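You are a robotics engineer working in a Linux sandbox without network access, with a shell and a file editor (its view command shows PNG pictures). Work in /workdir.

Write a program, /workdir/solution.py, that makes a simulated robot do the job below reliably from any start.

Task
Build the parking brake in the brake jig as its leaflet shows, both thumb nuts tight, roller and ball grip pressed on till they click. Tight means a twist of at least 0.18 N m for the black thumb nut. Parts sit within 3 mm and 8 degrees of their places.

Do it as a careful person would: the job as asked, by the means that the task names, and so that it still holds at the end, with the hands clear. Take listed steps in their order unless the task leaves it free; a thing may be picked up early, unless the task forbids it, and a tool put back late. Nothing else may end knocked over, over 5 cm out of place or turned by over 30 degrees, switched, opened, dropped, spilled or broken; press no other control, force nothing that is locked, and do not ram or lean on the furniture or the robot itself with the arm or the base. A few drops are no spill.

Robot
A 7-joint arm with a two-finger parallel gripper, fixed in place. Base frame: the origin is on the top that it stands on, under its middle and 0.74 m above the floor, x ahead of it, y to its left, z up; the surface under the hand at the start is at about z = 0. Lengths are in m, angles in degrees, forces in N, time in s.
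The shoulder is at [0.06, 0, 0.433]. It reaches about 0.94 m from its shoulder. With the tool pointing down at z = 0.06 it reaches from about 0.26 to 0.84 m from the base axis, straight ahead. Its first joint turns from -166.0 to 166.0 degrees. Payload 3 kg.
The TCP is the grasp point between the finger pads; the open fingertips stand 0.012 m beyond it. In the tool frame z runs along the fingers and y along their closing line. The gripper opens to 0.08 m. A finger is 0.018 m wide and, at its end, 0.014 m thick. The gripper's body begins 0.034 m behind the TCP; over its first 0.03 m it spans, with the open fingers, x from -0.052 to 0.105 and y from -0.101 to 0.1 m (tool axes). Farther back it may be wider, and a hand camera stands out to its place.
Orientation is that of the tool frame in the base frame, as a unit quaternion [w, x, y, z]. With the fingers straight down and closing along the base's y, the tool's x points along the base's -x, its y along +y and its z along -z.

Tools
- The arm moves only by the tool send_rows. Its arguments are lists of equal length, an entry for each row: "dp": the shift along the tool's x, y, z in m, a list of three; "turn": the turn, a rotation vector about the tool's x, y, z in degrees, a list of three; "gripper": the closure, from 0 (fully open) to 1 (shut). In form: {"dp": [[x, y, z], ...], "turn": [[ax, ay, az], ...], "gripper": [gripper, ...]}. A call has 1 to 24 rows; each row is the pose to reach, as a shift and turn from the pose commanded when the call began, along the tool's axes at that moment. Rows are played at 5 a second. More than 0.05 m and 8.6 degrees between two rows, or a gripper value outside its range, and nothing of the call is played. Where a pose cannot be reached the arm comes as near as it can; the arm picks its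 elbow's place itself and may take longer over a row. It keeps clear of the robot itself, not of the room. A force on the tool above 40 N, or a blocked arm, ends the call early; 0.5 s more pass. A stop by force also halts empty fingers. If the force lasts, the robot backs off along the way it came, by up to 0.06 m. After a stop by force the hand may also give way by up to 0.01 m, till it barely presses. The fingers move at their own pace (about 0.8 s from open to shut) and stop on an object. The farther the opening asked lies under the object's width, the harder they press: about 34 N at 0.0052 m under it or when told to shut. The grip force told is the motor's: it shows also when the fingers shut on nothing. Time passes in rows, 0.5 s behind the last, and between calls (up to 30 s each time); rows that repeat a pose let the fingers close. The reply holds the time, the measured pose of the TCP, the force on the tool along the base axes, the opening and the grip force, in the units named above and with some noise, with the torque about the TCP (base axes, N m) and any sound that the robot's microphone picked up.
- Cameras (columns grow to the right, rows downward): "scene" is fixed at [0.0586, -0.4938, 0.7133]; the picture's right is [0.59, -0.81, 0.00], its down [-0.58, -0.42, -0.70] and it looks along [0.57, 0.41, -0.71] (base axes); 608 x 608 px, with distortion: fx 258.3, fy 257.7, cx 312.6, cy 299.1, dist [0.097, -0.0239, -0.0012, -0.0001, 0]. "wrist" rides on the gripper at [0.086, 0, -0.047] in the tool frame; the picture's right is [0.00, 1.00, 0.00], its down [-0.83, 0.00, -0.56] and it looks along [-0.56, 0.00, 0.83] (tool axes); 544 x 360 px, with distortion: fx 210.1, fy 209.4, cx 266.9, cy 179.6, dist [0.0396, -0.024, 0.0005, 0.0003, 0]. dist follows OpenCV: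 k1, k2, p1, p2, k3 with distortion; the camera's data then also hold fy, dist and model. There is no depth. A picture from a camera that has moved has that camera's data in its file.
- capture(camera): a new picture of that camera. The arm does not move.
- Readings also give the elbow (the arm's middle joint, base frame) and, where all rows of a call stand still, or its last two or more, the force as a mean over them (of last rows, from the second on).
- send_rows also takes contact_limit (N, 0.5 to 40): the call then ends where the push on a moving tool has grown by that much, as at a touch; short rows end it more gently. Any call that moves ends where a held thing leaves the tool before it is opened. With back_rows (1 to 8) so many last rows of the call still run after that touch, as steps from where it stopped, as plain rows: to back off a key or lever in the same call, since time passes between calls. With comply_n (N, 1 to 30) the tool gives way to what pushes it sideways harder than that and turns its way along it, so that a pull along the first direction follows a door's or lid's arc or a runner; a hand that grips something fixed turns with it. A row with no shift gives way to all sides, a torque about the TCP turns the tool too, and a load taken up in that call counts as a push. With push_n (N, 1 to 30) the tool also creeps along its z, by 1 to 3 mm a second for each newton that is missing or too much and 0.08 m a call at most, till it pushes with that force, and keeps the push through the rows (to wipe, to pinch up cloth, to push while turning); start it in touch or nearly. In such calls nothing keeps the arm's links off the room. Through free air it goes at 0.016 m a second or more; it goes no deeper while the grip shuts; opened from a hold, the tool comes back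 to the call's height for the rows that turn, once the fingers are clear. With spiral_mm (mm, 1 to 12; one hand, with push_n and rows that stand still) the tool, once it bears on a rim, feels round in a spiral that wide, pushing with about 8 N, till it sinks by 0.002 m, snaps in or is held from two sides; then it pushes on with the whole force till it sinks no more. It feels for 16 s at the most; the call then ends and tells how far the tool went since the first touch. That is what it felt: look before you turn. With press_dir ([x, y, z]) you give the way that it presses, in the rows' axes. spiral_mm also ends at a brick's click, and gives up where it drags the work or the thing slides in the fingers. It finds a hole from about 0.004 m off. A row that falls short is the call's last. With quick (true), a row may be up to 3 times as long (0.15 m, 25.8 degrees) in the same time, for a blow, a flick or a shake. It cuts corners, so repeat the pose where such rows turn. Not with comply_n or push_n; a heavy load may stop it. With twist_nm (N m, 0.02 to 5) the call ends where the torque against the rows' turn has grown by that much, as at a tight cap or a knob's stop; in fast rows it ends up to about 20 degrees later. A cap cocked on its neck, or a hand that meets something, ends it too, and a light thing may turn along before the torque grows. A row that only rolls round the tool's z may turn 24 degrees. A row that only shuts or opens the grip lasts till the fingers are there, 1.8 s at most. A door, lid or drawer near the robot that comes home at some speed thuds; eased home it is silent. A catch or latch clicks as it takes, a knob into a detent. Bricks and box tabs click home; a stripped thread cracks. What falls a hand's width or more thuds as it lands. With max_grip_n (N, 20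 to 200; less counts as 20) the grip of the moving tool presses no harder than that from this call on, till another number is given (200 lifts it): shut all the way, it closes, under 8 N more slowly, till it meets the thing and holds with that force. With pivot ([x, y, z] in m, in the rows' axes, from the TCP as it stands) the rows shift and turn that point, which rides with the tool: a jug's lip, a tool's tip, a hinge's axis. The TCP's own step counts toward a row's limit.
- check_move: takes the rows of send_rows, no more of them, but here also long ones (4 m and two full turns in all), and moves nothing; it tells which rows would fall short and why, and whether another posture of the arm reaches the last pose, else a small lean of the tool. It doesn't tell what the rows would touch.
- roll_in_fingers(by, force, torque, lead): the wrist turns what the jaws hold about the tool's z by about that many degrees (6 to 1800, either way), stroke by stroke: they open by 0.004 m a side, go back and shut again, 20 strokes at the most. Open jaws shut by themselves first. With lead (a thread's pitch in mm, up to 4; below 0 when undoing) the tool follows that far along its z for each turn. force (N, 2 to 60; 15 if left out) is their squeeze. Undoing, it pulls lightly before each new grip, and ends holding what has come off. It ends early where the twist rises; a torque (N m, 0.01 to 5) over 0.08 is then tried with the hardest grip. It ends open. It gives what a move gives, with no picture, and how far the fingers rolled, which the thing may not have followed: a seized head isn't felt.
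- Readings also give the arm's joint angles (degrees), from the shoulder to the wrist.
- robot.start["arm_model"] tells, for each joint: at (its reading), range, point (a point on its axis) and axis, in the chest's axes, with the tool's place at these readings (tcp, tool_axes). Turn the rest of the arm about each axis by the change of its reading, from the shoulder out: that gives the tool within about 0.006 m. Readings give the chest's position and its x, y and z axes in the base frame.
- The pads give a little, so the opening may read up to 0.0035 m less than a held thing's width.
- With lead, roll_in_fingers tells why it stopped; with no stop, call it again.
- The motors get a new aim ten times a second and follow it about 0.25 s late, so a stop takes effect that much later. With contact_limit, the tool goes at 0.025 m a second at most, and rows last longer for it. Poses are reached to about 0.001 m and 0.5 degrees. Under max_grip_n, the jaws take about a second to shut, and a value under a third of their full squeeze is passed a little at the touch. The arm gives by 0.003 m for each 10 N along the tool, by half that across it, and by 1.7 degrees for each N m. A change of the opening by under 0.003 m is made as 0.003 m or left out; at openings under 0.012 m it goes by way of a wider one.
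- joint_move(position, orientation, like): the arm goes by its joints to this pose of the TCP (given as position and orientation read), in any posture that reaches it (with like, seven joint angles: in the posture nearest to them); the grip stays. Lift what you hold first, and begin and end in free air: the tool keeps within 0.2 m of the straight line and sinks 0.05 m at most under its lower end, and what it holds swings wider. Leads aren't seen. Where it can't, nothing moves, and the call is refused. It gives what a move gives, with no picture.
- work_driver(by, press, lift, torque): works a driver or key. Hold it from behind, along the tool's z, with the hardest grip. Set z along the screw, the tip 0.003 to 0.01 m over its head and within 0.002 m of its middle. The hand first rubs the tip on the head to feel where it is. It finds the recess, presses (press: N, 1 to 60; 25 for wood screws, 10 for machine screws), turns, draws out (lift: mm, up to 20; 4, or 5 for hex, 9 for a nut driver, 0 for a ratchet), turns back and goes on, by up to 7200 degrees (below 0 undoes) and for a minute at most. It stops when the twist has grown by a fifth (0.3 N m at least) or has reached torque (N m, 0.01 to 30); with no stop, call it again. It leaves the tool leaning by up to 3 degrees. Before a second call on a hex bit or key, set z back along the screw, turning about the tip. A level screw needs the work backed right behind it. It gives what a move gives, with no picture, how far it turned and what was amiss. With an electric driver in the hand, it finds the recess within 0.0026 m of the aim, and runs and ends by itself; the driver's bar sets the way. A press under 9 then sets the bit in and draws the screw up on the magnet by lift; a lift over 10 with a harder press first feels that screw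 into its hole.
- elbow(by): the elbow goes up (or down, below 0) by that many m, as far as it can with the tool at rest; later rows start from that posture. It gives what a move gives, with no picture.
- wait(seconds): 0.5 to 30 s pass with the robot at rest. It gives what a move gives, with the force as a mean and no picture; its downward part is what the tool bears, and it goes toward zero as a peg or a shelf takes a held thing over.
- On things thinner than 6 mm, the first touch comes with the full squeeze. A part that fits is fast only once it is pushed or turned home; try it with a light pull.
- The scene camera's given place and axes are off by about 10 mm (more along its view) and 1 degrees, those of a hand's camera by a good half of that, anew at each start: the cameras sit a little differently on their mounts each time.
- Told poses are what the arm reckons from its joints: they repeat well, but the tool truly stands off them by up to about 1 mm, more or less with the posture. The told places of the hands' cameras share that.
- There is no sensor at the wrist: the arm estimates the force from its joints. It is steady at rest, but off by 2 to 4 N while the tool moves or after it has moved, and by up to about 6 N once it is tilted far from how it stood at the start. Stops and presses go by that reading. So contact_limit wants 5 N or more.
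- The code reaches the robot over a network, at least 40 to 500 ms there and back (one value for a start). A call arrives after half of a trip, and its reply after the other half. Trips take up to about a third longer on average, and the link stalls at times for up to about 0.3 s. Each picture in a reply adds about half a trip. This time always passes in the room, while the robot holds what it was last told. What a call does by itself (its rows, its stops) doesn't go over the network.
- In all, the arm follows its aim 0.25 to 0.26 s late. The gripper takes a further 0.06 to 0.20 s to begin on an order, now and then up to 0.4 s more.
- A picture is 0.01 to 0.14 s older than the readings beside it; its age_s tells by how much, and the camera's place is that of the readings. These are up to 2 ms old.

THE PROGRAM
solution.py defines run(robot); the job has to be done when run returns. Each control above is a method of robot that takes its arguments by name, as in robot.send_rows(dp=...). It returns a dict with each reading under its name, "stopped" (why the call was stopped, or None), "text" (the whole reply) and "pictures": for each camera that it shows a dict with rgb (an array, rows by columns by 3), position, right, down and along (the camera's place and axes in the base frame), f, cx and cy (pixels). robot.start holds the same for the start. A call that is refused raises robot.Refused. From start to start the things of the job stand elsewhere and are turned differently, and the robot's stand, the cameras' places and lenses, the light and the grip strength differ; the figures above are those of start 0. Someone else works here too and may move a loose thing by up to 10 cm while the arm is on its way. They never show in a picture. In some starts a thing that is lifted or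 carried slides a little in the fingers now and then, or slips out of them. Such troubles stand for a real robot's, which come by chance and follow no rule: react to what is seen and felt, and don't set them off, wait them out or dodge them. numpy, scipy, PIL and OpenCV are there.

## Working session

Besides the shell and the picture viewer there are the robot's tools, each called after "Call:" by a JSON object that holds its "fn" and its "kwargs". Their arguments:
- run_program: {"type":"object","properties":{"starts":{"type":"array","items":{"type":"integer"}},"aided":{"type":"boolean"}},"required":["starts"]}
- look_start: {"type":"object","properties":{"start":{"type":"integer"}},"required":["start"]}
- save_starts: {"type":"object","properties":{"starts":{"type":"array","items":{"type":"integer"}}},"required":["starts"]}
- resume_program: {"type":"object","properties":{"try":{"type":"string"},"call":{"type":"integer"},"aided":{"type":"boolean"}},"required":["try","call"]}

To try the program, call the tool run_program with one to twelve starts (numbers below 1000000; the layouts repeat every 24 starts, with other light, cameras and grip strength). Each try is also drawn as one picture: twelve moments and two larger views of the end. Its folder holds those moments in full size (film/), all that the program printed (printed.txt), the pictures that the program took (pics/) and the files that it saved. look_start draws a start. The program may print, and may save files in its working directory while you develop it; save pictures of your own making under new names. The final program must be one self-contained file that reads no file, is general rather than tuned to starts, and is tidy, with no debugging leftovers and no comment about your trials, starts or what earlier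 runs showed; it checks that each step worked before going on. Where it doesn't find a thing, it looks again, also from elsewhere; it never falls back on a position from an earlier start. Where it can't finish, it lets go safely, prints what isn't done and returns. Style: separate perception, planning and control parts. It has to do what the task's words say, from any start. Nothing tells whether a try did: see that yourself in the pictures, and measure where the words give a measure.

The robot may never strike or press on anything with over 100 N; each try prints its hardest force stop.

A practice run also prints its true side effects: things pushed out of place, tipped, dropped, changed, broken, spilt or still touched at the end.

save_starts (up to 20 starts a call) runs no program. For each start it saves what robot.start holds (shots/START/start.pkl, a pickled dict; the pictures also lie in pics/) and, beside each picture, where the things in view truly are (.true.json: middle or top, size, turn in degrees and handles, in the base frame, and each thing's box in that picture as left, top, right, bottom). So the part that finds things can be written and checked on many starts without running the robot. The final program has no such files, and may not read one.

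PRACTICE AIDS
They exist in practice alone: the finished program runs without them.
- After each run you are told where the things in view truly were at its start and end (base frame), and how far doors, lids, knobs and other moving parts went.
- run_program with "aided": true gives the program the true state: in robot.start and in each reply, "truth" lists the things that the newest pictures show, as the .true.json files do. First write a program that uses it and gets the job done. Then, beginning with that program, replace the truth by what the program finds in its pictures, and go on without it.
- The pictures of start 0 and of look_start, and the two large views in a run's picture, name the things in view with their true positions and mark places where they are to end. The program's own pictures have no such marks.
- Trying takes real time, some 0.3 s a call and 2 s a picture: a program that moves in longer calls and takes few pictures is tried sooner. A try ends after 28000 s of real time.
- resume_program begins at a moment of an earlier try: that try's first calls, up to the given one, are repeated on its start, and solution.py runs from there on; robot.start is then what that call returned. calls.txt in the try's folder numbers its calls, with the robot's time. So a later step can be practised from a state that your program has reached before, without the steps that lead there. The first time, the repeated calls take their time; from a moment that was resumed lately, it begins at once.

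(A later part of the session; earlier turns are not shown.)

Call:
{"fn": "run_program", "kwargs": {"starts": [240,241,243,244,246,247,248], "aided": true}}

```text
start 240: the program ran to its end; ended at 2120 s after 1111 calls; force stops 0; side effects: none; picture: runs/028_start240/film.png
truly, at the start (base frame, m): studded brake mount middle [0.484, 0.183, 0.035], turned -57.0 degrees; flanged bronze bush middle [0.389, 0.17, 0.007], turned 21.0 degrees; white nylon collar middle [0.207, -0.09, 0.024], turned -134.0 degrees; flanged bronze bush middle [0.404, 0.047, 0.021], turned -63.0 degrees; white nylon collar middle [0.246, -0.128, 0.024], turned -134.0 degrees; long blue brake lever middle [0.621, -0.039, 0.018], turned 77.0 degrees; silver shoe arm middle [0.513, 0.039, 0.033], turned -166.0 degrees; orange toggle link middle [0.136, -0.16, 0.022], turned -134.0 degrees; grey brake cover middle [0.186, -0.209, 0.021], turned -134.0 degrees; black thumb nut middle [0.351, -0.091, 0.022], turned 147.0 degrees; black thumb nut middle [0.108, -0.291, 0.008], turned 74.0 degrees; red ball grip middle [0.405, -0.202, 0.015], turned -130.0 degrees; fluted shoe roller middle [0.328, -0.009, 0.025], turned -125.0 degrees; brake leaflet middle [0.661, -0.277, 0.133], turned -137.0 degrees; second brake kitting board middle [0.221, -0.202, 0.012], turned -134.0 degrees
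truly, at the end (base frame, m): studded brake mount middle [0.366, -0.069, 0.039], turned -137.0 degrees; long blue brake lever middle [0.407, -0.033, 0.037], turned 6.0 degrees; silver shoe arm middle [0.305, -0.056, 0.048], turned 146.0 degrees; orange toggle link middle [0.323, -0.046, 0.039], turned -164.0 degrees; grey brake cover middle [0.348, -0.05, 0.049], turned -137.0 degrees; black thumb nut middle [0.374, -0.037, 0.06], turned -168.0 degrees; black thumb nut middle [0.334, -0.075, 0.06], turned 177.0 degrees; red ball grip middle [0.469, -0.027, 0.054], turned 131.0 degrees; fluted shoe roller middle [0.274, -0.034, 0.058], turned -108.0 degrees; brake leaflet middle [0.661, -0.277, 0.133], turned -137.0 degrees; second brake kitting board middle [0.221, -0.202, 0.012], turned -134.0 degrees
Done: the brake is built.
END 1111 t 2120.2
END cpu 192 MB 660

start 241: the program ran to its end; ended at 2265 s after 1106 calls; force stops 0; side effects: none; picture: runs/028_start241/film.png
truly, at the start (base frame, m): studded brake mount middle [0.568, 0.365, 0.035], turned 30.0 degrees; flanged bronze bush middle [0.469, 0.202, 0.017], turned -137.0 degrees; white nylon collar middle [0.243, -0.051, 0.024], turned -135.0 degrees; flanged bronze bush middle [0.466, 0.334, 0.017], turned 12.0 degrees; white nylon collar middle [0.282, -0.09, 0.024], turned -135.0 degrees; long blue brake lever middle [0.546, 0.112, 0.018], turned -51.0 degrees; silver shoe arm middle [0.612, 0.229, 0.04], turned 50.0 degrees; orange toggle link middle [0.171, -0.12, 0.022], turned -135.0 degrees; grey brake cover middle [0.221, -0.17, 0.021], turned -135.0 degrees; black thumb nut middle [0.171, -0.255, 0.008], turned 150.0 degrees; black thumb nut middle [0.333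, -0.196, 0.018], turned -122.0 degrees; red ball grip middle [0.112, -0.266, 0.015], turned 12.0 degrees; fluted shoe roller middle [0.384, -0.011, 0.025], turned -76.0 degrees; first brake kitting board middle [0.528, 0.291, 0.012], turned -156.0 degrees
truly, at the end (base frame, m): studded brake mount middle [0.401, -0.034, 0.039], turned -135.0 degrees; white nylon collar middle [0.408, -0.002, 0.041], turned -159.0 degrees; long blue brake lever middle [0.441, 0.001, 0.037], turned 5.0 degrees; silver shoe arm middle [0.34, -0.021, 0.048], turned 144.0 degrees; orange toggle link middle [0.357, -0.011, 0.039], turned -164.0 degrees; grey brake cover middle [0.382, -0.016, 0.049], turned -135.0 degrees; black thumb nut middle [0.368, -0.041, 0.06], turned 80.0 degrees; black thumb nut middle [0.408, -0.002, 0.06], turned -6.0 degrees; red ball grip middle [0.502, 0.006, 0.054], turned -107.0 degrees; fluted shoe roller middle [0.309, 0.001, 0.058], turned -19.0 degrees; first brake kitting board middle [0.528, 0.291, 0.012], turned -156.0 degrees
Done: the brake is built.
END 1106 t 2264.5
END cpu 164 MB 619

start 243: the program ran to its end; ended at 2308 s after 1044 calls; force stops 0; side effects: none; picture: runs/028_start243/film.png
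truly, at the start (base frame, m): studded brake mount middle [0.219, 0.279, 0.035], turned -85.0 degrees; flanged bronze bush middle [0.494, 0.191, 0.021], turned -90.0 degrees; flanged bronze bush middle [0.418, 0.243, 0.021], turned 18.0 degrees; long blue brake lever middle [0.333, 0.324, 0.022], turned 100.0 degrees; silver shoe arm middle [0.352, 0.051, 0.01], turned -178.0 degrees; orange toggle link middle [0.745, 0.162, 0.022], turned 5.0 degrees; grey brake cover middle [0.739, 0.232, 0.021], turned 5.0 degrees; black thumb nut middle [0.404, 0.423, 0.008], turned -15.0 degrees; black thumb nut middle [0.789, 0.292, 0.018], turned 92.0 degrees; red ball grip middle [0.5, 0.247, 0.029], turned 148.0 degrees; fluted shoe roller middle [0.661, 0.266, 0.021], turned 16.0 degrees; brake leaflet middle [0.477, 0.586, 0.133], turned -4.0 degrees; first brake kitting board middle [0.257, 0.198, 0.012], turned 7.0 degrees
truly, at the end (base frame, m): studded brake mount middle [0.491, 0.258, 0.039], turned 0.0 degrees; white nylon collar middle [0.463, 0.24, 0.041], turned -97.0 degrees; long blue brake lever middle [0.437, 0.261, 0.037], turned 140.0 degrees; silver shoe arm middle [0.524, 0.205, 0.048], turned -81.0 degrees; orange toggle link middle [0.504, 0.21, 0.039], turned -30.0 degrees; grey brake cover middle [0.49, 0.231, 0.049], turned -1.0 degrees; black thumb nut middle [0.462, 0.24, 0.06], turned -99.0 degrees; black thumb nut middle [0.518, 0.239, 0.06], turned -67.0 degrees; red ball grip middle [0.39, 0.301, 0.054], turned -121.0 degrees; fluted shoe roller middle [0.53, 0.168, 0.058], turned -76.0 degrees; brake leaflet middle [0.477, 0.586, 0.133], turned -4.0 degrees; first brake kitting board middle [0.257, 0.198, 0.012], turned 7.0 degrees
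Done: the brake is built.
END 1044 t 2308.3
END cpu 154 MB 606

start 244: the program ran to its end; ended at 2302 s after 1142 calls; force stops 0; side effects: none; picture: runs/028_start244/film.png
truly, at the start (base frame, m): studded brake mount middle [0.666, 0.244, 0.032], turned 83.0 degrees; flanged bronze bush middle [0.629, 0.141, 0.017], turned -123.0 degrees; white nylon collar middle [0.235, -0.058, 0.024], turned -135.0 degrees; flanged bronze bush middle [0.444, 0.246, 0.007], turned -9.0 degrees; white nylon collar middle [0.274, -0.097, 0.024], turned -135.0 degrees; long blue brake lever middle [0.448, -0.103, 0.012], turned -132.0 degrees; silver shoe arm middle [0.537, -0.039, 0.031], turned -65.0 degrees; orange toggle link middle [0.163, -0.127, 0.022], turned -135.0 degrees; grey brake cover middle [0.212, -0.177, 0.021], turned -135.0 degrees; black thumb nut middle [0.12, -0.212, 0.008], turned 168.0 degrees; black thumb nut middle [0.394, -0.055, 0.022], turned 78.0 degrees; red ball grip middle [0.288, -0.257, 0.025], turned -150.0 degrees; fluted shoe roller middle [0.388, -0.278, 0.011], turned 105.0 degrees; first brake kitting board middle [0.624, 0.108, 0.012], turned -143.0 degrees
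truly, at the end (base frame, m): studded brake mount middle [0.401, -0.034, 0.039], turned -136.0 degrees; white nylon collar middle [0.409, -0.001, 0.041], turned -157.0 degrees; long blue brake lever middle [0.442, 0.001, 0.037], turned 4.0 degrees; silver shoe arm middle [0.341, -0.02, 0.048], turned 145.0 degrees; orange toggle link middle [0.358, -0.01, 0.039], turned -163.0 degrees; grey brake cover middle [0.383, -0.015, 0.049], turned -136.0 degrees; black thumb nut middle [0.369, -0.04, 0.06], turned 98.0 degrees; black thumb nut middle [0.409, -0.001, 0.06], turned 40.0 degrees; red ball grip middle [0.503, 0.006, 0.054], turned 128.0 degrees; fluted shoe roller middle [0.31, 0.001, 0.058], turned -32.0 degrees; first brake kitting board middle [0.624, 0.108, 0.012], turned -143.0 degrees
Done: the brake is built.
END 1142 t 2302.1
END cpu 184 MB 621

start 246: the program ran to its end; ended at 2184 s after 1154 calls; force stops 0; side effects: none; picture: runs/028_start246/film.png
truly, at the start (base frame, m): studded brake mount middle [0.242, 0.087, 0.025], turned -35.0 degrees; flanged bronze bush middle [0.307, 0.378, 0.007], turned 66.0 degrees; white nylon collar middle [0.546, 0.205, 0.024], turned 0.0 degrees; flanged bronze bush middle [0.445, 0.241, 0.021], turned -39.0 degrees; white nylon collar middle [0.546, 0.26, 0.024], turned 0.0 degrees; long blue brake lever middle [0.112, 0.359, 0.026], turned 76.0 degrees; silver shoe arm middle [0.276, 0.453, 0.023], turned -16.0 degrees; orange toggle link middle [0.646, 0.203, 0.022], turned 0.0 degrees; grey brake cover middle [0.646, 0.273, 0.021], turned 0.0 degrees; black thumb nut middle [0.772, 0.344, 0.008], turned 29.0 degrees; black thumb nut middle [0.399, 0.409, 0.008], turned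 38.0 degrees; red ball grip middle [0.456, 0.457, 0.015], turned -69.0 degrees; fluted shoe roller middle [0.351, 0.306, 0.025], turned -129.0 degrees; first brake kitting board middle [0.195, 0.295, 0.012], turned 0.0 degrees; brake leaflet middle [0.344, 0.634, 0.133], turned -7.0 degrees
truly, at the end (base frame, m): studded brake mount middle [0.441, 0.308, 0.039], turned -2.0 degrees; long blue brake lever middle [0.387, 0.313, 0.037], turned 141.0 degrees; silver shoe arm middle [0.474, 0.255, 0.048], turned -81.0 degrees; orange toggle link middle [0.455, 0.262, 0.039], turned 149.0 degrees; grey brake cover middle [0.44, 0.282, 0.049], turned -2.0 degrees; black thumb nut middle [0.473, 0.013, 0.008], turned 18.0 degrees; black thumb nut middle [0.413, 0.291, 0.06], turned -4.0 degrees; red ball grip middle [0.456, 0.457, 0.015], turned -69.0 degrees; fluted shoe roller middle [0.641, -0.035, 0.011], turned -30.0 degrees; first brake kitting board middle [0.195, 0.295, 0.012], turned 0.0 degrees; brake leaflet middle [0.344, 0.634, 0.133], turned -7.0 degrees
Gave up: too many tries failed. Not done: thumb nut, roller, ball grip.
END 1154 t 2183.6
END cpu 167 MB 408

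start 247: the program ran to its end; ended at 2610 s after 1419 calls; force stops 0; side effects: none; picture: runs/028_start247/film.png
truly, at the start (base frame, m): studded brake mount middle [0.097, 0.372, 0.025], turned -25.0 degrees; flanged bronze bush middle [0.417, 0.569, 0.007], turned 111.0 degrees; white nylon collar middle [0.197, 0.147, 0.024], turned -88.0 degrees; flanged bronze bush middle [0.453, 0.484, 0.007], turned -109.0 degrees; white nylon collar middle [0.252, 0.149, 0.024], turned -88.0 degrees; long blue brake lever middle [0.336, 0.544, 0.03], turned 70.0 degrees; silver shoe arm middle [0.268, 0.374, 0.037], turned -59.0 degrees; orange toggle link middle [0.199, 0.047, 0.022], turned -88.0 degrees; grey brake cover middle [0.269, 0.05, 0.021], turned -88.0 degrees; black thumb nut middle [0.328, -0.029, 0.013], turned -175.0 degrees; black thumb nut middle [0.482, 0.377, 0.008], turned -177.0 degrees; red ball grip middle [0.309, -0.093, 0.015], turned 21.0 degrees; fluted shoe roller middle [0.327, 0.239, 0.025], turned 105.0 degrees; brake leaflet middle [0.617, 0.318, 0.133], turned -92.0 degrees; blue-sealed bearing middle [0.365, -0.205, 0.022], turned -90.0 degrees; second brake kitting board middle [0.288, 0.081, 0.012], turned -88.0 degrees
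truly, at the end (base frame, m): studded brake mount middle [0.309, 0.261, 0.039], turned -88.0 degrees; long blue brake lever middle [0.312, 0.314, 0.037], turned 50.0 degrees; silver shoe arm middle [0.258, 0.226, 0.048], turned -170.0 degrees; orange toggle link middle [0.263, 0.246, 0.039], turned -117.0 degrees; grey brake cover middle [0.283, 0.26, 0.049], turned -89.0 degrees; black thumb nut middle [0.048, 0.625, 0.008], turned 91.0 degrees; black thumb nut middle [0.291, 0.288, 0.06], turned -124.0 degrees; red ball grip middle [0.309, -0.093, 0.015], turned 21.0 degrees; fluted shoe roller middle [-0.044, 0.499, 0.023], turned -32.0 degrees; blue-sealed bearing middle [0.365, -0.205, 0.022], turned -90.0 degrees; brake leaflet middle [0.617, 0.318, 0.133], turned -92.0 degrees; second brake kitting board middle [0.288, 0.081, 0.012], turned -88.0 degrees; blue-sealed bearing middle [0.365, -0.26, 0.022], turned -90.0 degrees; silver thumb nut middle [0.331, -0.297, 0.026], turned -90.0 degrees
Gave up: too many tries failed. Not done: thumb nut, roller, ball grip.
END 1419 t 2610.3
END cpu 191 MB 404

start 248: the program ran to its end; ended at 1991 s after 1014 calls; force stops 0; side effects: none; picture: runs/028_start248/film.png
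truly, at the start (base frame, m): studded brake mount middle [0.482, 0.299, 0.025], turned -145.0 degrees; flanged bronze bush middle [0.35, 0.215, 0.007], turned -137.0 degrees; white nylon collar middle [0.67, -0.054, 0.024], turned 12.0 degrees; flanged bronze bush middle [0.318, 0.01, 0.007], turned -59.0 degrees; white nylon collar middle [0.658, 0.0, 0.024], turned 12.0 degrees; long blue brake lever middle [0.249, 0.326, 0.012], turned -164.0 degrees; silver shoe arm middle [0.358, 0.084, 0.036], turned 50.0 degrees; orange toggle link middle [0.768, -0.036, 0.022], turned 12.0 degrees; grey brake cover middle [0.753, 0.033, 0.021], turned 12.0 degrees; black thumb nut middle [0.48, 0.134, 0.022], turned 7.0 degrees; black thumb nut middle [0.579, 0.263, 0.008], turned 15.0 degrees; red ball grip middle [0.836, 0.103, 0.017], turned 163.0 degrees; fluted shoe roller middle [0.411, 0.153, 0.025], turned 172.0 degrees; first brake kitting board middle [0.245, 0.145, 0.012], turned 0.0 degrees; second brake kitting board middle [0.72, 0.046, 0.012], turned 12.0 degrees; brake leaflet middle [0.446, 0.496, 0.133], turned -5.0 degrees
truly, at the end (base frame, m): studded brake mount middle [0.49, 0.157, 0.039], turned -1.0 degrees; long blue brake lever middle [0.436, 0.162, 0.037], turned 140.0 degrees; silver shoe arm middle [0.524, 0.105, 0.048], turned -80.0 degrees; orange toggle link middle [0.504, 0.11, 0.039], turned -28.0 degrees; grey brake cover middle [0.49, 0.131, 0.049], turned -1.0 degrees; black thumb nut middle [0.462, 0.14, 0.06], turned 12.0 degrees; black thumb nut middle [0.518, 0.139, 0.06], turned -70.0 degrees; red ball grip middle [0.389, 0.201, 0.054], turned 173.0 degrees; fluted shoe roller middle [0.531, 0.068, 0.058], turned -64.0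 degrees; first brake kitting board middle [0.245, 0.145, 0.012], turned 0.0 degrees; second brake kitting board middle [0.72, 0.046, 0.012], turned 12.0 degrees; brake leaflet middle [0.446, 0.496, 0.133], turned -5.0 degrees
Done: the brake is built.
END 1014 t 1991.0
END cpu 183 MB 630
```

```bash
cd /workdir; awk '/screw_on/{f=1} f' runs/028_start246/trace.txt | cut -c1-220 | grep -v "view off" | tail -120
```

```text
    grip lean 11 ways 1 1 w 25.6 cost 26.0 q[-10.  35.  16. 143.  -4.  -3. -49.]
    sight [-0.02  0.19 -0.01] 
    #815 in hand share 0.56 moved [-0.01 -0.15 -0.93] rv[0. 0. 0.] gap 25.1
  #815 t1558 cpu133 put_on thumb nut
  #815 t1558 cpu133 put_aside 
    #819 in hand share 0.54 moved [-0.01  0.05  0.01] rv[-0. -0.  0.] gap 25.1
    #821 send_rows {'contact_limit': 7} p[479.2  31.1  19. ] F[-0.3  0.5  0.6] M[-0.29 -0.18  0.09] gap24.7 turn: [210.0, -360.0] / stopped in row 10: touch's line, as far along as the tool got
#823 t1575 cpu134 build_in thumb nut
    saw thumb nut score 0.68/0.65 [  67. -238.    8.] err[ 0.53 -0.62  0.61] tilt 178/180
  #835 t1596 cpu136 take thumb nut thumb nut
    grip lean 9 ways 1 1 w 25.6 cost 25.9 q[ 14.  35. -10. 141.   2.  -2.  44.]
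    sight [0.01 0.15 0.02] err[ 0.54 -0.47  0.63] tilt 178/180
    #846 in hand share 0.47 moved [-0.   -0.32 -0.29] rv[ 0. -0. -0.] gap 25.1
  #846 t1618 cpu136 put_on thumb nut
  #846 t1618 cpu136 put_aside 
    #849 in hand share 0.59 moved [ 0.01  0.12 -0.04] rv[ 0. -0. -0.] gap 25.1
    #851 send_rows {'contact_limit': 7} p[482.7  37.5  20.4] F[0.  2.1 1. ] M[0.03 0.2  0.19] gap25.1 turn: [190.0, -210.0] / stopped in row 10: touch's line, as far along as the tool got
#853 t1633 cpu137 build_in thumb nut
    saw thumb nut score 0.65/0.59 [  56. -263.    8.] err[ 0.42 -0.42  0.52] tilt 178/180
  #863 t1646 cpu138 take thumb nut thumb nut
    grip lean 12 ways 1 1 w 25.6 cost 26.0 q[-17.  33.  22. 147.  -1.   2. -90.]
    sight [-0.08  0.11 -0.08] err[ 0.34 -0.31  0.44] tilt 178/180
    #874 in hand share 0.55 moved [-0.02 -0.21 -0.55] rv[-0.  0.  0.] gap 25.1
  #874 t1669 cpu139 put_on thumb nut
  #874 t1669 cpu139 put_aside 
    #878 in hand share 0.53 moved [-0.02  0.05  0.03] rv[-0.  0.  0.] gap 25.1
    #880 send_rows {'contact_limit': 7} p[479.6  20.7  20. ] F[0.2 0.4 1. ] M[-0.27 -0.06 -0.01] gap25.1 turn: [120.0, -340.0] / stopped in row 10: touch's line, as far along as the tool got
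#882 t1687 cpu140 build_in thumb nut
    saw thumb nut score 0.64/0.60 [  70. -241.    9.] err[ 0.77 -0.43  0.8 ] tilt 179/180
  #893 t1703 cpu142 take thumb nut thumb nut
    grip lean 10 ways 1 1 w 25.6 cost 25.9 q[  -4.   28.   11.  149.    3.   12. -155.]
    sight [ 0.17  0.26 -0.04] err[ 0.94 -0.17  0.76] tilt 179/180
    #904 in hand share 0.52 moved [-0.02 -0.16 -0.3 ] rv[-0. -0.  0.] gap 25.5
  #904 t1724 cpu142 put_on thumb nut
  #904 t1724 cpu142 put_aside 
    #907 in hand share 0.54 moved [-0.01 -0.07  0.02] rv[-0. -0.  0.] gap 25.5
    #909 send_rows {'contact_limit': 7} p[482.5  37.8  20.5] F[0.7 1.4 1.7] M[0.26 0.17 0.25] gap25.5 turn: [190.0, -210.0] / stopped in row 10: touch's line, as far along as the tool got
#911 t1741 cpu143 build_in thumb nut
    saw thumb nut score 0.63/0.53 [  54. -261.    8.] err[ 0.92 -0.75  0.46] tilt 178/180
  #921 t1754 cpu144 take thumb nut thumb nut
    grip lean 12 ways 1 1 w 25.6 cost 26.0 q[-17.  33.  21. 147.  -2.   1. -84.]
    sight [ 0.03  0.06 -0.02] err[ 0.95 -0.69  0.44] tilt 178/180
    #932 in hand share 0.55 moved [-0.   -0.23 -0.39] rv[-0.  0.  0.] gap 25.1
  #932 t1776 cpu145 put_on thumb nut
  #932 t1776 cpu145 put_aside 
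    #936 in hand share 0.52 moved [-0.02  0.07  0.03] rv[-0.  0.  0.] gap 25.1
    #938 send_rows {'contact_limit': 7} p[479.1  20.5  20. ] F[0.7 0.7 0.1] M[-0.13 -0.07  0.05] gap25.1 turn: [120.0, -340.0] / stopped in row 10: touch's line, as far along as the tool got
#940 t1794 cpu146 build_in thumb nut
    saw thumb nut score 0.67/0.63 [  65. -246.    9.] err[ 0.93 -0.71  0.78] tilt 179/180
  #952 t1816 cpu147 take thumb nut thumb nut
    grip lean 9 ways 1 1 w 25.6 cost 25.9 q[ 12.  35.  -8. 141.   2.  -2.  36.]
    sight [-0.14  0.21 -0.02] err[ 0.79 -0.51  0.75] tilt 179/180
    #963 in hand share 0.54 moved [ 0.   -0.34 -0.33] rv[ 0. -0. -0.] gap 24.7
  #963 t1837 cpu148 put_on thumb nut
  #963 t1837 cpu148 put_aside 
    #966 in hand share 0.60 moved [ 0.02  0.13 -0.02] rv[-0. -0. -0.] gap 24.7
    #968 send_rows {'contact_limit': 7} p[482.5  37.7  19.9] F[-0.5  2.4  0.1] M[0.07 0.23 0.2 ] gap24.7 turn: [190.0, -210.0] / stopped in row 10: touch's line, as far along as the tool got
#970 t1852 cpu148 build_in thumb nut
    saw thumb nut score 0.64/0.61 [  53. -262.    8.] err[ 1.27 -0.83  0.56] tilt 179/180
  #980 t1865 cpu150 take thumb nut thumb nut
    grip lean 10 ways 1 1 w 25.6 cost 26.0 q[  1.  34.   2. 142.  -0.  -6.  -1.]
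    sight [-0.15  0.12  0.  ] err[ 1.11 -0.72  0.56] tilt 179/180
    #991 in hand share 0.56 moved [-0.02 -0.19 -0.53] rv[ 0. -0. -0.] gap 24.7
  #991 t1890 cpu150 put_on thumb nut
  #991 t1890 cpu150 put_aside 
    #995 in hand share 0.59 moved [-0.    0.03 -0.03] rv[ 0. -0. -0.] gap 24.7
    #997 send_rows {'contact_limit': 7} p[483.   28.1  19.6] F[0.3 1.9 1.8] M[0.13 0.19 0.14] gap24.7 turn: [190.0, -210.0] / stopped in row 10: touch's line, as far along as the tool got
#999 t1906 cpu151 build_in thumb nut
    saw thumb nut score 0.63/0.52 [  52. -274.    8.] err[ 0.76 -0.63  0.65] tilt 179/180
  #1009 t1919 cpu153 take thumb nut thumb nut
    grip lean 9 ways 1 1 w 25.6 cost 25.9 q[ -5.  34.   6. 142.  -3.  -5. -12.]
    sight [0.08 0.18 0.01] err[ 0.83 -0.45  0.67] tilt 179/180
    #1020 in hand share 0.47 moved [-0.02 -0.18 -0.33] rv[ 0. -0. -0.] gap 25.5
  #1020 t1943 cpu153 put_on thumb nut
  #1020 t1943 cpu153 put_aside 
    #1024 in hand share 0.54 moved [ 0.    0.03 -0.05] rv[-0. -0. -0.] gap 25.5
    #1026 send_rows {'contact_limit': 7} p[473.3   0.4  19.8] F[-1.9  1.2  2.2] M[-0.39 -0.04  0.09] gap25.5 turn: [110.0, -280.0] / stopped in row 10: touch's line, as far along as the tool got
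#1028 t1959 cpu154 build_in thumb nut
    saw thumb nut score 0.62/0.55 [  43. -272.    9.] err[ 0.74 -0.06  0.78] tilt 178/180
  #1038 t1972 cpu156 take thumb nut thumb nut
    grip lean 8 ways 1 1 w 25.6 cost 25.9 q[  -6.   26.    9.  155.   -1.    7. -153.]
    sight [ 0.26 -0.26 -0.04] err[ 1.   -0.32  0.74] tilt 178/180
    #1049 in hand share 0.57 moved [-0.01 -0.14  0.35] rv[-0. -0. -0.] gap 25.1
  #1049 t1992 cpu156 put_on thumb nut
  #1049 t1992 cpu156 put_aside 
    #1052 in hand share 0.58 moved [ 0.01 -0.04 -0.01] rv[-0. -0. -0.] gap 25.1
    #1054 send_rows {'contact_limit': 7} p[483.1  27.8  21.3] F[0.2 1.6 2. ] M[0.25 0.   0.15] gap25.1 turn: [190.0, -210.0] / stopped in row 10: touch's line, as far along as the tool got
#1056 t2009 cpu157 build_in thumb nut
    saw thumb nut score 0.62/0.51 [  52. -269.    9.] err[ 0.89 -0.49  0.68] tilt 179/180
  #1066 t2022 cpu159 take thumb nut thumb nut
    grip lean 11 ways 1 1 w 25.6 cost 26.0 q[-13.  35.  15. 144.  -5.  -5. -45.]
    sight [-0.03 -0.07 -0.06] err[ 0.86 -0.56  0.62] tilt 179/180
    #1075 send_rows {'contact_limit': 20} p[471.4  13.4  39.1] F[ 0.7  0.3 -1.8] M[-0.04  0.15  0.01] gap0.0 turn: [260.0, -240.0] / stopped in row 7: the held thing left the tool; the commanded pose is now the measured 
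Trying again: a part slipped out of the fingers.
#1075 t2043 cpu159 recover 
  #1077 t2046 cpu159 find_again thumb nut
    saw thumb nut score 0.64/0.60 [  51. -269.    9.] err[ 0.68 -1.08  0.85] tilt 177/180
#1098 t2080 cpu163 build_in thumb nut
    saw thumb nut score 0.64/0.57 [  51. -269.    8.] err[ 0.61 -1.13  0.41] tilt 178/180
  #1107 t2095 cpu163 take thumb nut thumb nut
    grip lean 9 ways 1 1 w 25.6 cost 25.9 q[  9.  34.  -9. 144.   2.  -4.  39.]
    sight [-0.2   0.19  0.05] err[ 0.41 -0.94  0.46] tilt 178/180
    #1118 in hand share 0.40 moved [ 0.01 -0.17 -0.37] rv[-0. -0.  0.] gap 25.1
  #1118 t2115 cpu164 put_on thumb nut
  #1118 t2115 cpu164 put_aside 
    #1121 in hand share 0.57 moved [ 0.02 -0.01 -0.02] rv[ 0. -0.  0.] gap 25.1
    #1123 send_rows {'contact_limit': 7} p[482.7  27.4  20.1] F[0.8 1.9 2.9] M[0.3  0.09 0.14] gap25.1 turn: [190.0, -210.0] / stopped in row 10: touch's line, as far along as the tool got
#1125 t2130 cpu164 build_in thumb nut
    saw thumb nut score 0.62/0.51 [  56. -272.    9.] err[ 0.87 -0.62  0.71] tilt 179/180
  #1135 t2143 cpu166 take thumb nut thumb nut
    grip lean 10 ways 1 1 w 25.6 cost 25.9 q[  -8.   27.   10.  152.    1.   11. -160.]
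    sight [ 0.22 -0.03 -0.05] err[ 1.09 -0.65  0.66] tilt 179/180
    #1146 in hand share 0.51 moved [-0.02 -0.21 -0.33] rv[-0. -0.  0.] gap 25.5
  #1146 t2163 cpu167 put_on thumb nut
  #1146 t2163 cpu167 put_aside 
    #1149 in hand share 0.57 moved [-0.01 -0.05  0.02] rv[-0. -0.  0.] gap 25.5
    #1151 send_rows {'contact_limit': 7} p[483.2  27.8  21.1] F[ 0.2 -0.3  1.5] M[0.32 0.21 0.  ] gap25.5 turn: [190.0, -210.0] / stopped in row 10: touch's line, as far along as the tool got
Gave up: too many tries failed. Not done: thumb nut, roller, ball grip.
END 1154 t 2183.6
END cpu 167 MB 408
```

```bash
cd /workdir; cat src/g_job.py src/f2_hands.py
```

```text
# ======================================================================================================================
# The job
# ======================================================================================================================

class Job:
    """Clears the jig and goes through the leaflet's steps, checking each one and trying again where it failed."""
    TRIES = 14

    def __init__(self, robot):
        self.station = Station(robot)
        self.handler, self.arm, self.world = Handler(self.station), self.station.arm, self.station.world
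        self.home = self.arm.joints

    def persist(self, step, *arguments, tries=TRIES):
        """Repeats a step until it tells that it is done."""
        troubled = False
        for _ in range(tries):
            try:
                if troubled:
                    troubled = False
                    self.recover()
                if step(*arguments):
                    return
            except Trouble as trouble:
                print(f'Trying again: {trouble}.')
                troubled = True
        raise Trouble('too many tries failed')

    def recover(self):
        """Gets the hand clear after a trouble, and seeks a part that was dropped."""
        station, where = self.station, self.arm.tool
        self.arm.rest()
        dropped = station.held if station.held and not self.handler.holds() else None
        if dropped:
            station.held, dropped.pose = None, None
        if where[2, 3] < 0.13:
            self.arm.line(shifted(self.arm.aim, 0.03 * EZ), 4 * MM, contact_limit=15)
        if dropped:
            station.find_again(dropped, where[:3, 3])

    def move_aside(self, part):
        """One go at getting a part out of the way; tells whether it is."""
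        if self.station.held is None:
            if part.pose is None or not (part in self.world.on_jig() or self.world.lies_on_another(part)):
                return True
            first = next(iter(self.world.lying_on(part)), part)
            self.station.inspect(first)
            self.handler.take(first)
        moved = self.station.held
        self.handler.put_aside()
        return moved is part

    def next_part(self, name):
        """The part of this name that is easiest to get at."""
        parts = [part for part in self.world.parts if part.name == name and part not in self.world.assembly()]
        if self.station.held in parts:
            return self.station.held
        for part in parts:
            if all(other.pose is None for other in parts):
                self.station.find_again(part)
        return min(parts, key=lambda part: np.inf if part.pose is None else len(self.world.lying_on(part))
                   + abs(np.linalg.norm(part.centre[:2]) - 0.5))

    def build_in(self, seat):
        """One go at bringing a part to its seat; tells whether it sits there now."""
        station, handler, part = self.station, self.handler, self.next_part(seat.name)
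        if part.pose is None:
            raise Trouble(f'the {part.name} was not found')
        in_the_way = [other for other in self.world.on_jig() + self.world.lying_on(part) if other is not part]
        if station.held not in (None, part) or (in_the_way and station.held is None):
            self.persist(self.move_aside, station.held or in_the_way[0])
            return self.build_in(seat)
        if station.held is None:
            station.inspect(part)
            distance, angle = apart(part.pose, part.kind.likeness_near(seat.pose, part.pose))
            if distance < 2 * MM and angle < 4 and not seat.fixing:
                return self.check(part, seat)
            handler.take(part, seat)
        if not handler.put_on(seat):
            handler.put_aside()
            return False
        return self.check(part, seat)

    def check(self, part, seat):
        """Looks whether the part sits on its seat, and notes just where. One that has clicked or is tight does."""
        station, views = self.station, [self.station.view()]
        views += station.look(part.centre, (0.17, 0.2), (40, 30, 50), 1 if part.kind.round else 2, views, part)
        station.follow(views, [(part.body, part.pose)], disturbed=True)
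        known, goal = self.world.shapes([part]), part.kind.likeness_near(seat.pose, part.pose)
        if not (seat.fixing or sits_at(part.kind, goal, views, known)):
            raise Trouble(f'the {part.name} does not sit on its seat')
        seat.part, part.pose = part, seat.pose
        if not part.kind.round:
            part.pose = seen_in_place(part.body, seat.pose, views, known, 1 * MM)
        return True

    def look_over(self):
        """The names of the finished brake's topmost parts that don't sit on their seats. They hold all the others."""
        station = self.station
        views = station.look(self.world.jig.centre + 0.03 * EZ, (0.22, 0.25), (35, 45, 25), 3)
        station.follow(views, [], disturbed=True)
        return [seat.name for seat in self.world.seats if (seat.fixing or seat.name == 'cover')
                and not sits_at(seat.part.kind, seat.pose, views, self.world.shapes([seat.part]))]

    def build(self):
        self.persist(self.station.take_stock)
        for seat in self.world.seats:
            self.persist(self.build_in, seat)
        amiss = self.look_over()
        print(f'Not sure that these still sit right: {", ".join(amiss)}.' if amiss else 'Done: the brake is built.')

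    def go_home(self):
        """One go at putting down what the hand still holds, and taking the arm back to where it began."""
        if self.station.held:
            self.handler.put_aside()
        return self.station.go(self.home)

    def withdraw(self):
        try:
            self.persist(self.go_home, tries=4)
        except Trouble:
            self.handler.give_up()


def run(robot):
    job = Job(robot)
    try:
        job.build()
    except Trouble as trouble:
        left = [seat.name for seat in job.world.seats if not seat.part]
        print(f'Gave up: {trouble}. Not done: {", ".join(left) or "the last look"}.')
    try:
        job.withdraw()
    except Trouble as trouble:
        print(f'The hand could not withdraw: {trouble}.')


# ======================================================================================================================
# Control: handling parts
# ======================================================================================================================

class Handler:
    """Takes parts, and puts them aside or on their seats."""
    TOUCH, FIRM, PRESSES, HOVER = 7, 12, (18, 25, 33), 3 * MM
    PITCH, STROKE, BEARING, SNUG, TWISTS = 1.25 * MM, 120, 1.2 * MM, 0.25, (0.3, 0.3, 0.27, 0.24, 0.22)
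    PECKS = np.array([(0, 0), (1.1, 0), (-1.1, 0), (0, 1), (0, -1), (2.2, 0), (-2.2, 0), (1.2, 1.2), (-1.2, -1.2),
                      (1.2, -1.2), (-1.2, 1.2)]) * MM

    def __init__(self, station):
        self.station, self.arm, self.world = station, station.arm, station.world
        self.planner = Planner(station.pilot)
        self.width, self.askew = 0.0, False

    def holds_as_planned(self):
        return -4.5 * MM < self.arm.gap - self.width < 4 * MM

    def holds(self):
        """Whether the part is still in the fingers. If they have closed on another bit of it, it counts as askew."""
        if self.arm.gap > 2 * MM and not self.holds_as_planned():
            self.width, self.askew = self.arm.gap, True
        return self.arm.gap > 2 * MM

    def feel_to(self, tool, slow=0.015):
        """Moves the tool there, the last stretch slowly, unless it touches something; tells how far it stayed off."""
        distance = apart(self.arm.aim, tool)[0]
        far = distance > slow + 3 * MM
        if not (far and self.arm.line(blend(tool, self.arm.aim, slow / distance), 4 * MM, contact_limit=self.TOUCH + 2)):
            self.arm.line(tool, 1.5 * MM, contact_limit=self.TOUCH)
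        return apart(self.arm.tool, tool)[0]

    def go_in(self, way, tool):
        """Goes back along a way out, to the tool pose; tells how far it stayed off."""
        for stop in way[::-1]:
            if apart(self.arm.aim, stop)[0] > 5 * MM and self.arm.line(stop, 4 * MM, contact_limit=self.TOUCH + 2):
                return apart(self.arm.tool, tool)[0]
        return self.feel_to(tool)

    def go_out(self, way):
        for stop in way:
            if self.arm.line(stop, 4 * MM, contact_limit=20):
                raise Trouble('the hand caught on something')

    def sight(self, part):
        """The motion from where a part was seen to where the arm has to reach for it."""
        view, others = self.station.view(), self.world.shapes([part])
        seen = Fit([(part.body, part.pose)], [view], others, (3 * MM, 3 * MM, 0.2 * MM, 0.002, 0.002, 0.05), play=0.01 * MM)
        if seen.shown > 0.3 and (seen.share < 0.2 or np.linalg.norm(apply(seen.motion, part.centre) - part.centre) > 4 * MM):
            raise Trouble(f'the {part.name} has moved')
        part.pose = seen.pose
        return seen.motion, self.arm.tool[:3, 3] - view.tool[:3, 3]

    def take(self, part, seat=None):
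        """Picks a loose part up, in a grip that suits its seat if there is one."""
        station, arm = self.station, self.arm
        tilted = part.kind.round and angle_between(part.pose[:3, 2], EZ) > 0.5
        plan = self.planner.taking(self.world, part, None if tilted else seat, arm.joints)
        if plan is None:
            raise Trouble(f'the hand has no room to take the {part.name}')
        reach, self.width = plan.reach, plan.width
        self.planner.failures.append(reach.tool)
        held_at = inverse(reach.tool) @ part.pose
        arm.set_gap(reach.gap)
        if not station.go(reach.joints):
            raise Trouble(f'there is no free way to the {part.name}')
        motion, offset = self.sight(part)
        tool, way, way_out = (shifted(motion @ np.array(tools), offset) for tools in (reach.tool, reach.way, plan.way_out))
        if self.go_in(way, tool) > 2.5 * MM:
            self.go_out(way)
            raise Trouble(f'the fingers met something beside the {part.name}')
        if arm.reading['stopped']:
            arm.rows([shifted(arm.aim, 0.8 * MM * EZ)])
        arm.set_gap(0)
        if plan.pinch:
            self.width = np.clip(arm.gap, max(self.width - 8 * MM, 6 * MM), self.width)
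        if not self.holds_as_planned():
            arm.set_gap(reach.gap)
            self.go_out(way)
            raise Trouble(f'the grip on the {part.name} missed')
        station.held, self.askew = part, tilted or plan.pinch
        station.held_at = shifted(held_at, apply(inverse(arm.tool), tool[:3, 3]) * (1, 0, 1))
        self.go_out(way_out)
        self.see_held(station.view())
        self.planner.failures.pop()

    def see_held(self, view):
        """Finds how the part lies in the fingers now; gives its pose."""
        station = self.station
        if not self.holds():
            raise Trouble(f'the {station.held.name} slipped out of the fingers')
        seen, swung = seen_in_hand(station.held.kind, view, station.held_at)
        station.held_at = inverse(view.tool) @ seen.pose
        self.askew |= swung
        return seen.pose

    def let_go(self, reach):
        station, part = self.station, self.station.held
        self.arm.ease()
        part.pose = self.arm.tool @ station.held_at
        self.arm.set_gap(max(self.width + self.planner.LET_GO, self.arm.gap))
        station.held = None
        self.leave(reach)

    def leave(self, reach):
        self.go_out(shifted(reach.way, self.arm.aim[:3, 3] - reach.tool[:3, 3]))

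    def put_aside(self):
        """Puts the held part down on the bare bench, as nearly upright as can be."""
        station, part = self.station, self.station.held
        reach = self.planner.parking(station.room(), part, station.held_at, self.width, station.spots, self.arm.joints)
        if reach is None or not station.go(reach.joints):
            raise Trouble(f'there is no place to put the {part.name} down')
        before = station.held_at
        self.see_held(station.view())
        sag = np.subtract(*(apply(reach.tool @ held_at, part.body.corners)[:, 2].min() for held_at in (before, station.held_at)))
        if self.go_in(reach.way, shifted(reach.tool, (sag - 2 * MM) * EZ)) > 8 * MM + self.askew * part.body.radius:
            self.go_out(reach.way)
            station.spots = station.spots[np.linalg.norm((station.spots - reach.tool[:3, 3])[:, :2], axis=1) > 0.06]
            raise Trouble(f'something lies where the {part.name} was to be put down')
        self.let_go(reach)

    def give_up(self):
        """Lowers whatever the fingers hold onto what is under it, lets go and rises."""
        arm = self.arm
        if self.station.held:
            arm.line(shifted(arm.aim, -arm.aim[2, 3] * EZ), 4 * MM, contact_limit=self.TOUCH)
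            arm.set_gap(arm.gap + self.planner.LET_GO)
            self.station.held.pose, self.station.held = arm.tool @ self.station.held_at, None
        arm.line(shifted(arm.aim, 0.08 * EZ), 4 * MM, contact_limit=20)

    def line_up(self, seat):
        """Brings the held part just over its pins, by eye. Gives the tool's pose for the part to be seated, or None if
        the part sits askew in the fingers."""
        station, part = self.station, self.station.held
        for _ in range(4):
            view = station.view()
            held = self.see_held(view)
            if self.askew:
                return None
            goal = part.kind.likeness_near(station.follow([view], [(part.body, held)]) @ seat.pose, held)
            seated = shifted(goal @ inverse(station.held_at), self.arm.tool[:3, 3] - view.tool[:3, 3])
            hover = shifted(seated, (seat.entry + self.HOVER) * EZ)
            distance, angle = apart(self.arm.aim, hover)
            if distance < 2 * MM and angle < 1:
                break
            self.arm.line(hover, 2 * MM, contact_limit=self.TOUCH)
        return seated

    def slide_on(self, seated, enough):
        """Lowers the held part till the tool is nearly there. Where it lands on a pin or a rim, it lifts and tries
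        close by."""
        arm, along = self.arm, unit(seated[:3, 0] * (1, 1, 0))
        level, goals, limit = np.inf, [seated], self.TOUCH
        while goals:
            goal, lifted = goals.pop(0), shifted(arm.aim, 2 * MM * EZ * (level < np.inf))
            arm.rows([lifted, shifted(goal, (lifted[2, 3] - goal[2, 3]) * EZ)])
            arm.line(shifted(goal, -2 * MM * EZ), 1.5 * MM, contact_limit=limit)
            left, limit = arm.tool[2, 3] - seated[2, 3], self.FIRM
            if left < enough:
                return True
            if left < level - 3 * MM:
                level, goals = left, [shifted(goal, x * along + y * np.cross(EZ, along)) for x, y in self.PECKS]
        return False

    def press_on(self, seated, clicks):
        """Presses the held part home, harder and harder; tells whether it clicked."""
        for limit in self.PRESSES:
            if self.arm.clicks == clicks:
                self.arm.line(shifted(seated, -14 * MM * EZ), 1 * MM, contact_limit=limit)
        return self.arm.clicks > clicks

    def stroke(self, seated, sense, **options):
        """Turns a nut on (sense 1) or off (-1) by one stroke and grips it anew. The hand bears down on it meanwhile,
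        which keeps the brake in the jig. Tells how far it turned, and whether the twist stopped it."""
        arm, start = self.arm, self.arm.aim

        def along_thread(angle, turned):
            height = max(start[2, 3] - sense * turned / 360 * self.PITCH, seated[2, 3] - 0.5 * MM)
            return pose((*start[:2, 3], height), seated[:3, :3] @ turn(EZ, sense * angle))

        arm.line(shifted(along_thread(self.STROKE / 2, self.STROKE), -self.BEARING * EZ), swing=8, **options)
        turned, held_up = apart(start, arm.aim)[1], 'torque' in (arm.reading['stopped'] or '')
        arm.set_gap(self.width + self.planner.OPEN)
        arm.line(along_thread(-self.STROKE / 2, turned), swing=8)
        arm.set_gap(0)
        if not self.holds_as_planned():
            raise Trouble('the nut left the fingers')
        return turned, held_up

    def run_down(self, seated, least, most):
        """Turns a nut on till several strokes running are held up early; tells how far it turned."""
        turned, stops = 0, 0
        while stops < (3 if turned > least else 5) and turned < most:
            angle, held_up = self.stroke(seated, 1, twist_nm=self.SNUG)
            turned, stops = turned + max(angle, 10), (stops + 1 if held_up and angle < 45 else 0)
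        return turned

    def tighten(self):
        """Tells whether the nut took a twist that is well over the least asked for."""
        arm, place = self.arm, self.arm.aim[:3, 3]
        for torque in self.TWISTS:
            arm.line(pose(place, arm.aim[:3, :3]))
            if 'twist' in (arm.roll(by=150, torque=torque, force=60) or ''):
                return True
        return False

    def screw_on(self, seated):
        """Screws the nut on and tightens it; where that fails, it is screwed off again. Tells whether it is tight."""
        self.arm.ease()
        thread = (self.arm.tool[2, 3] - seated[2, 3]) / self.PITCH * 360
        turned = self.run_down(seated, 0.7 * thread, thread + 900)
        if turned > 0.7 * thread and self.tighten():
            return True
        self.arm.set_gap(0)
        for _ in range(int(min(turned, thread) / self.STROKE) + 4):
            self.stroke(seated, -1)
        return False

    def put_on(self, seat):
        """Puts the held part on its seat and fixes it there; tells whether the grip allowed that."""
        station, arm, part = self.station, self.arm, self.station.held
        if self.askew:
            return False
        reach, short = self.planner.seating(station.room(), part, seat, station.held_at, self.width)
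        if reach is None or not station.go(reach.joints):
            return False
        seated, clicks = self.line_up(seat), arm.clicks
        if seated is None:
            return False
        if not (self.slide_on(shifted(seated, short * EZ), seat.stand_off)
                and (seat.fixing != 'screw' or self.screw_on(seated))
                and (seat.fixing != 'press' or self.press_on(seated, clicks))):
            self.askew = True
            self.go_out([shifted(arm.aim, (reach.way[-1][2, 3] - arm.aim[2, 3]) * EZ)])
            raise Trouble(f'the {part.name} did not go onto its seat')
        self.let_go(reach)
        return True
```

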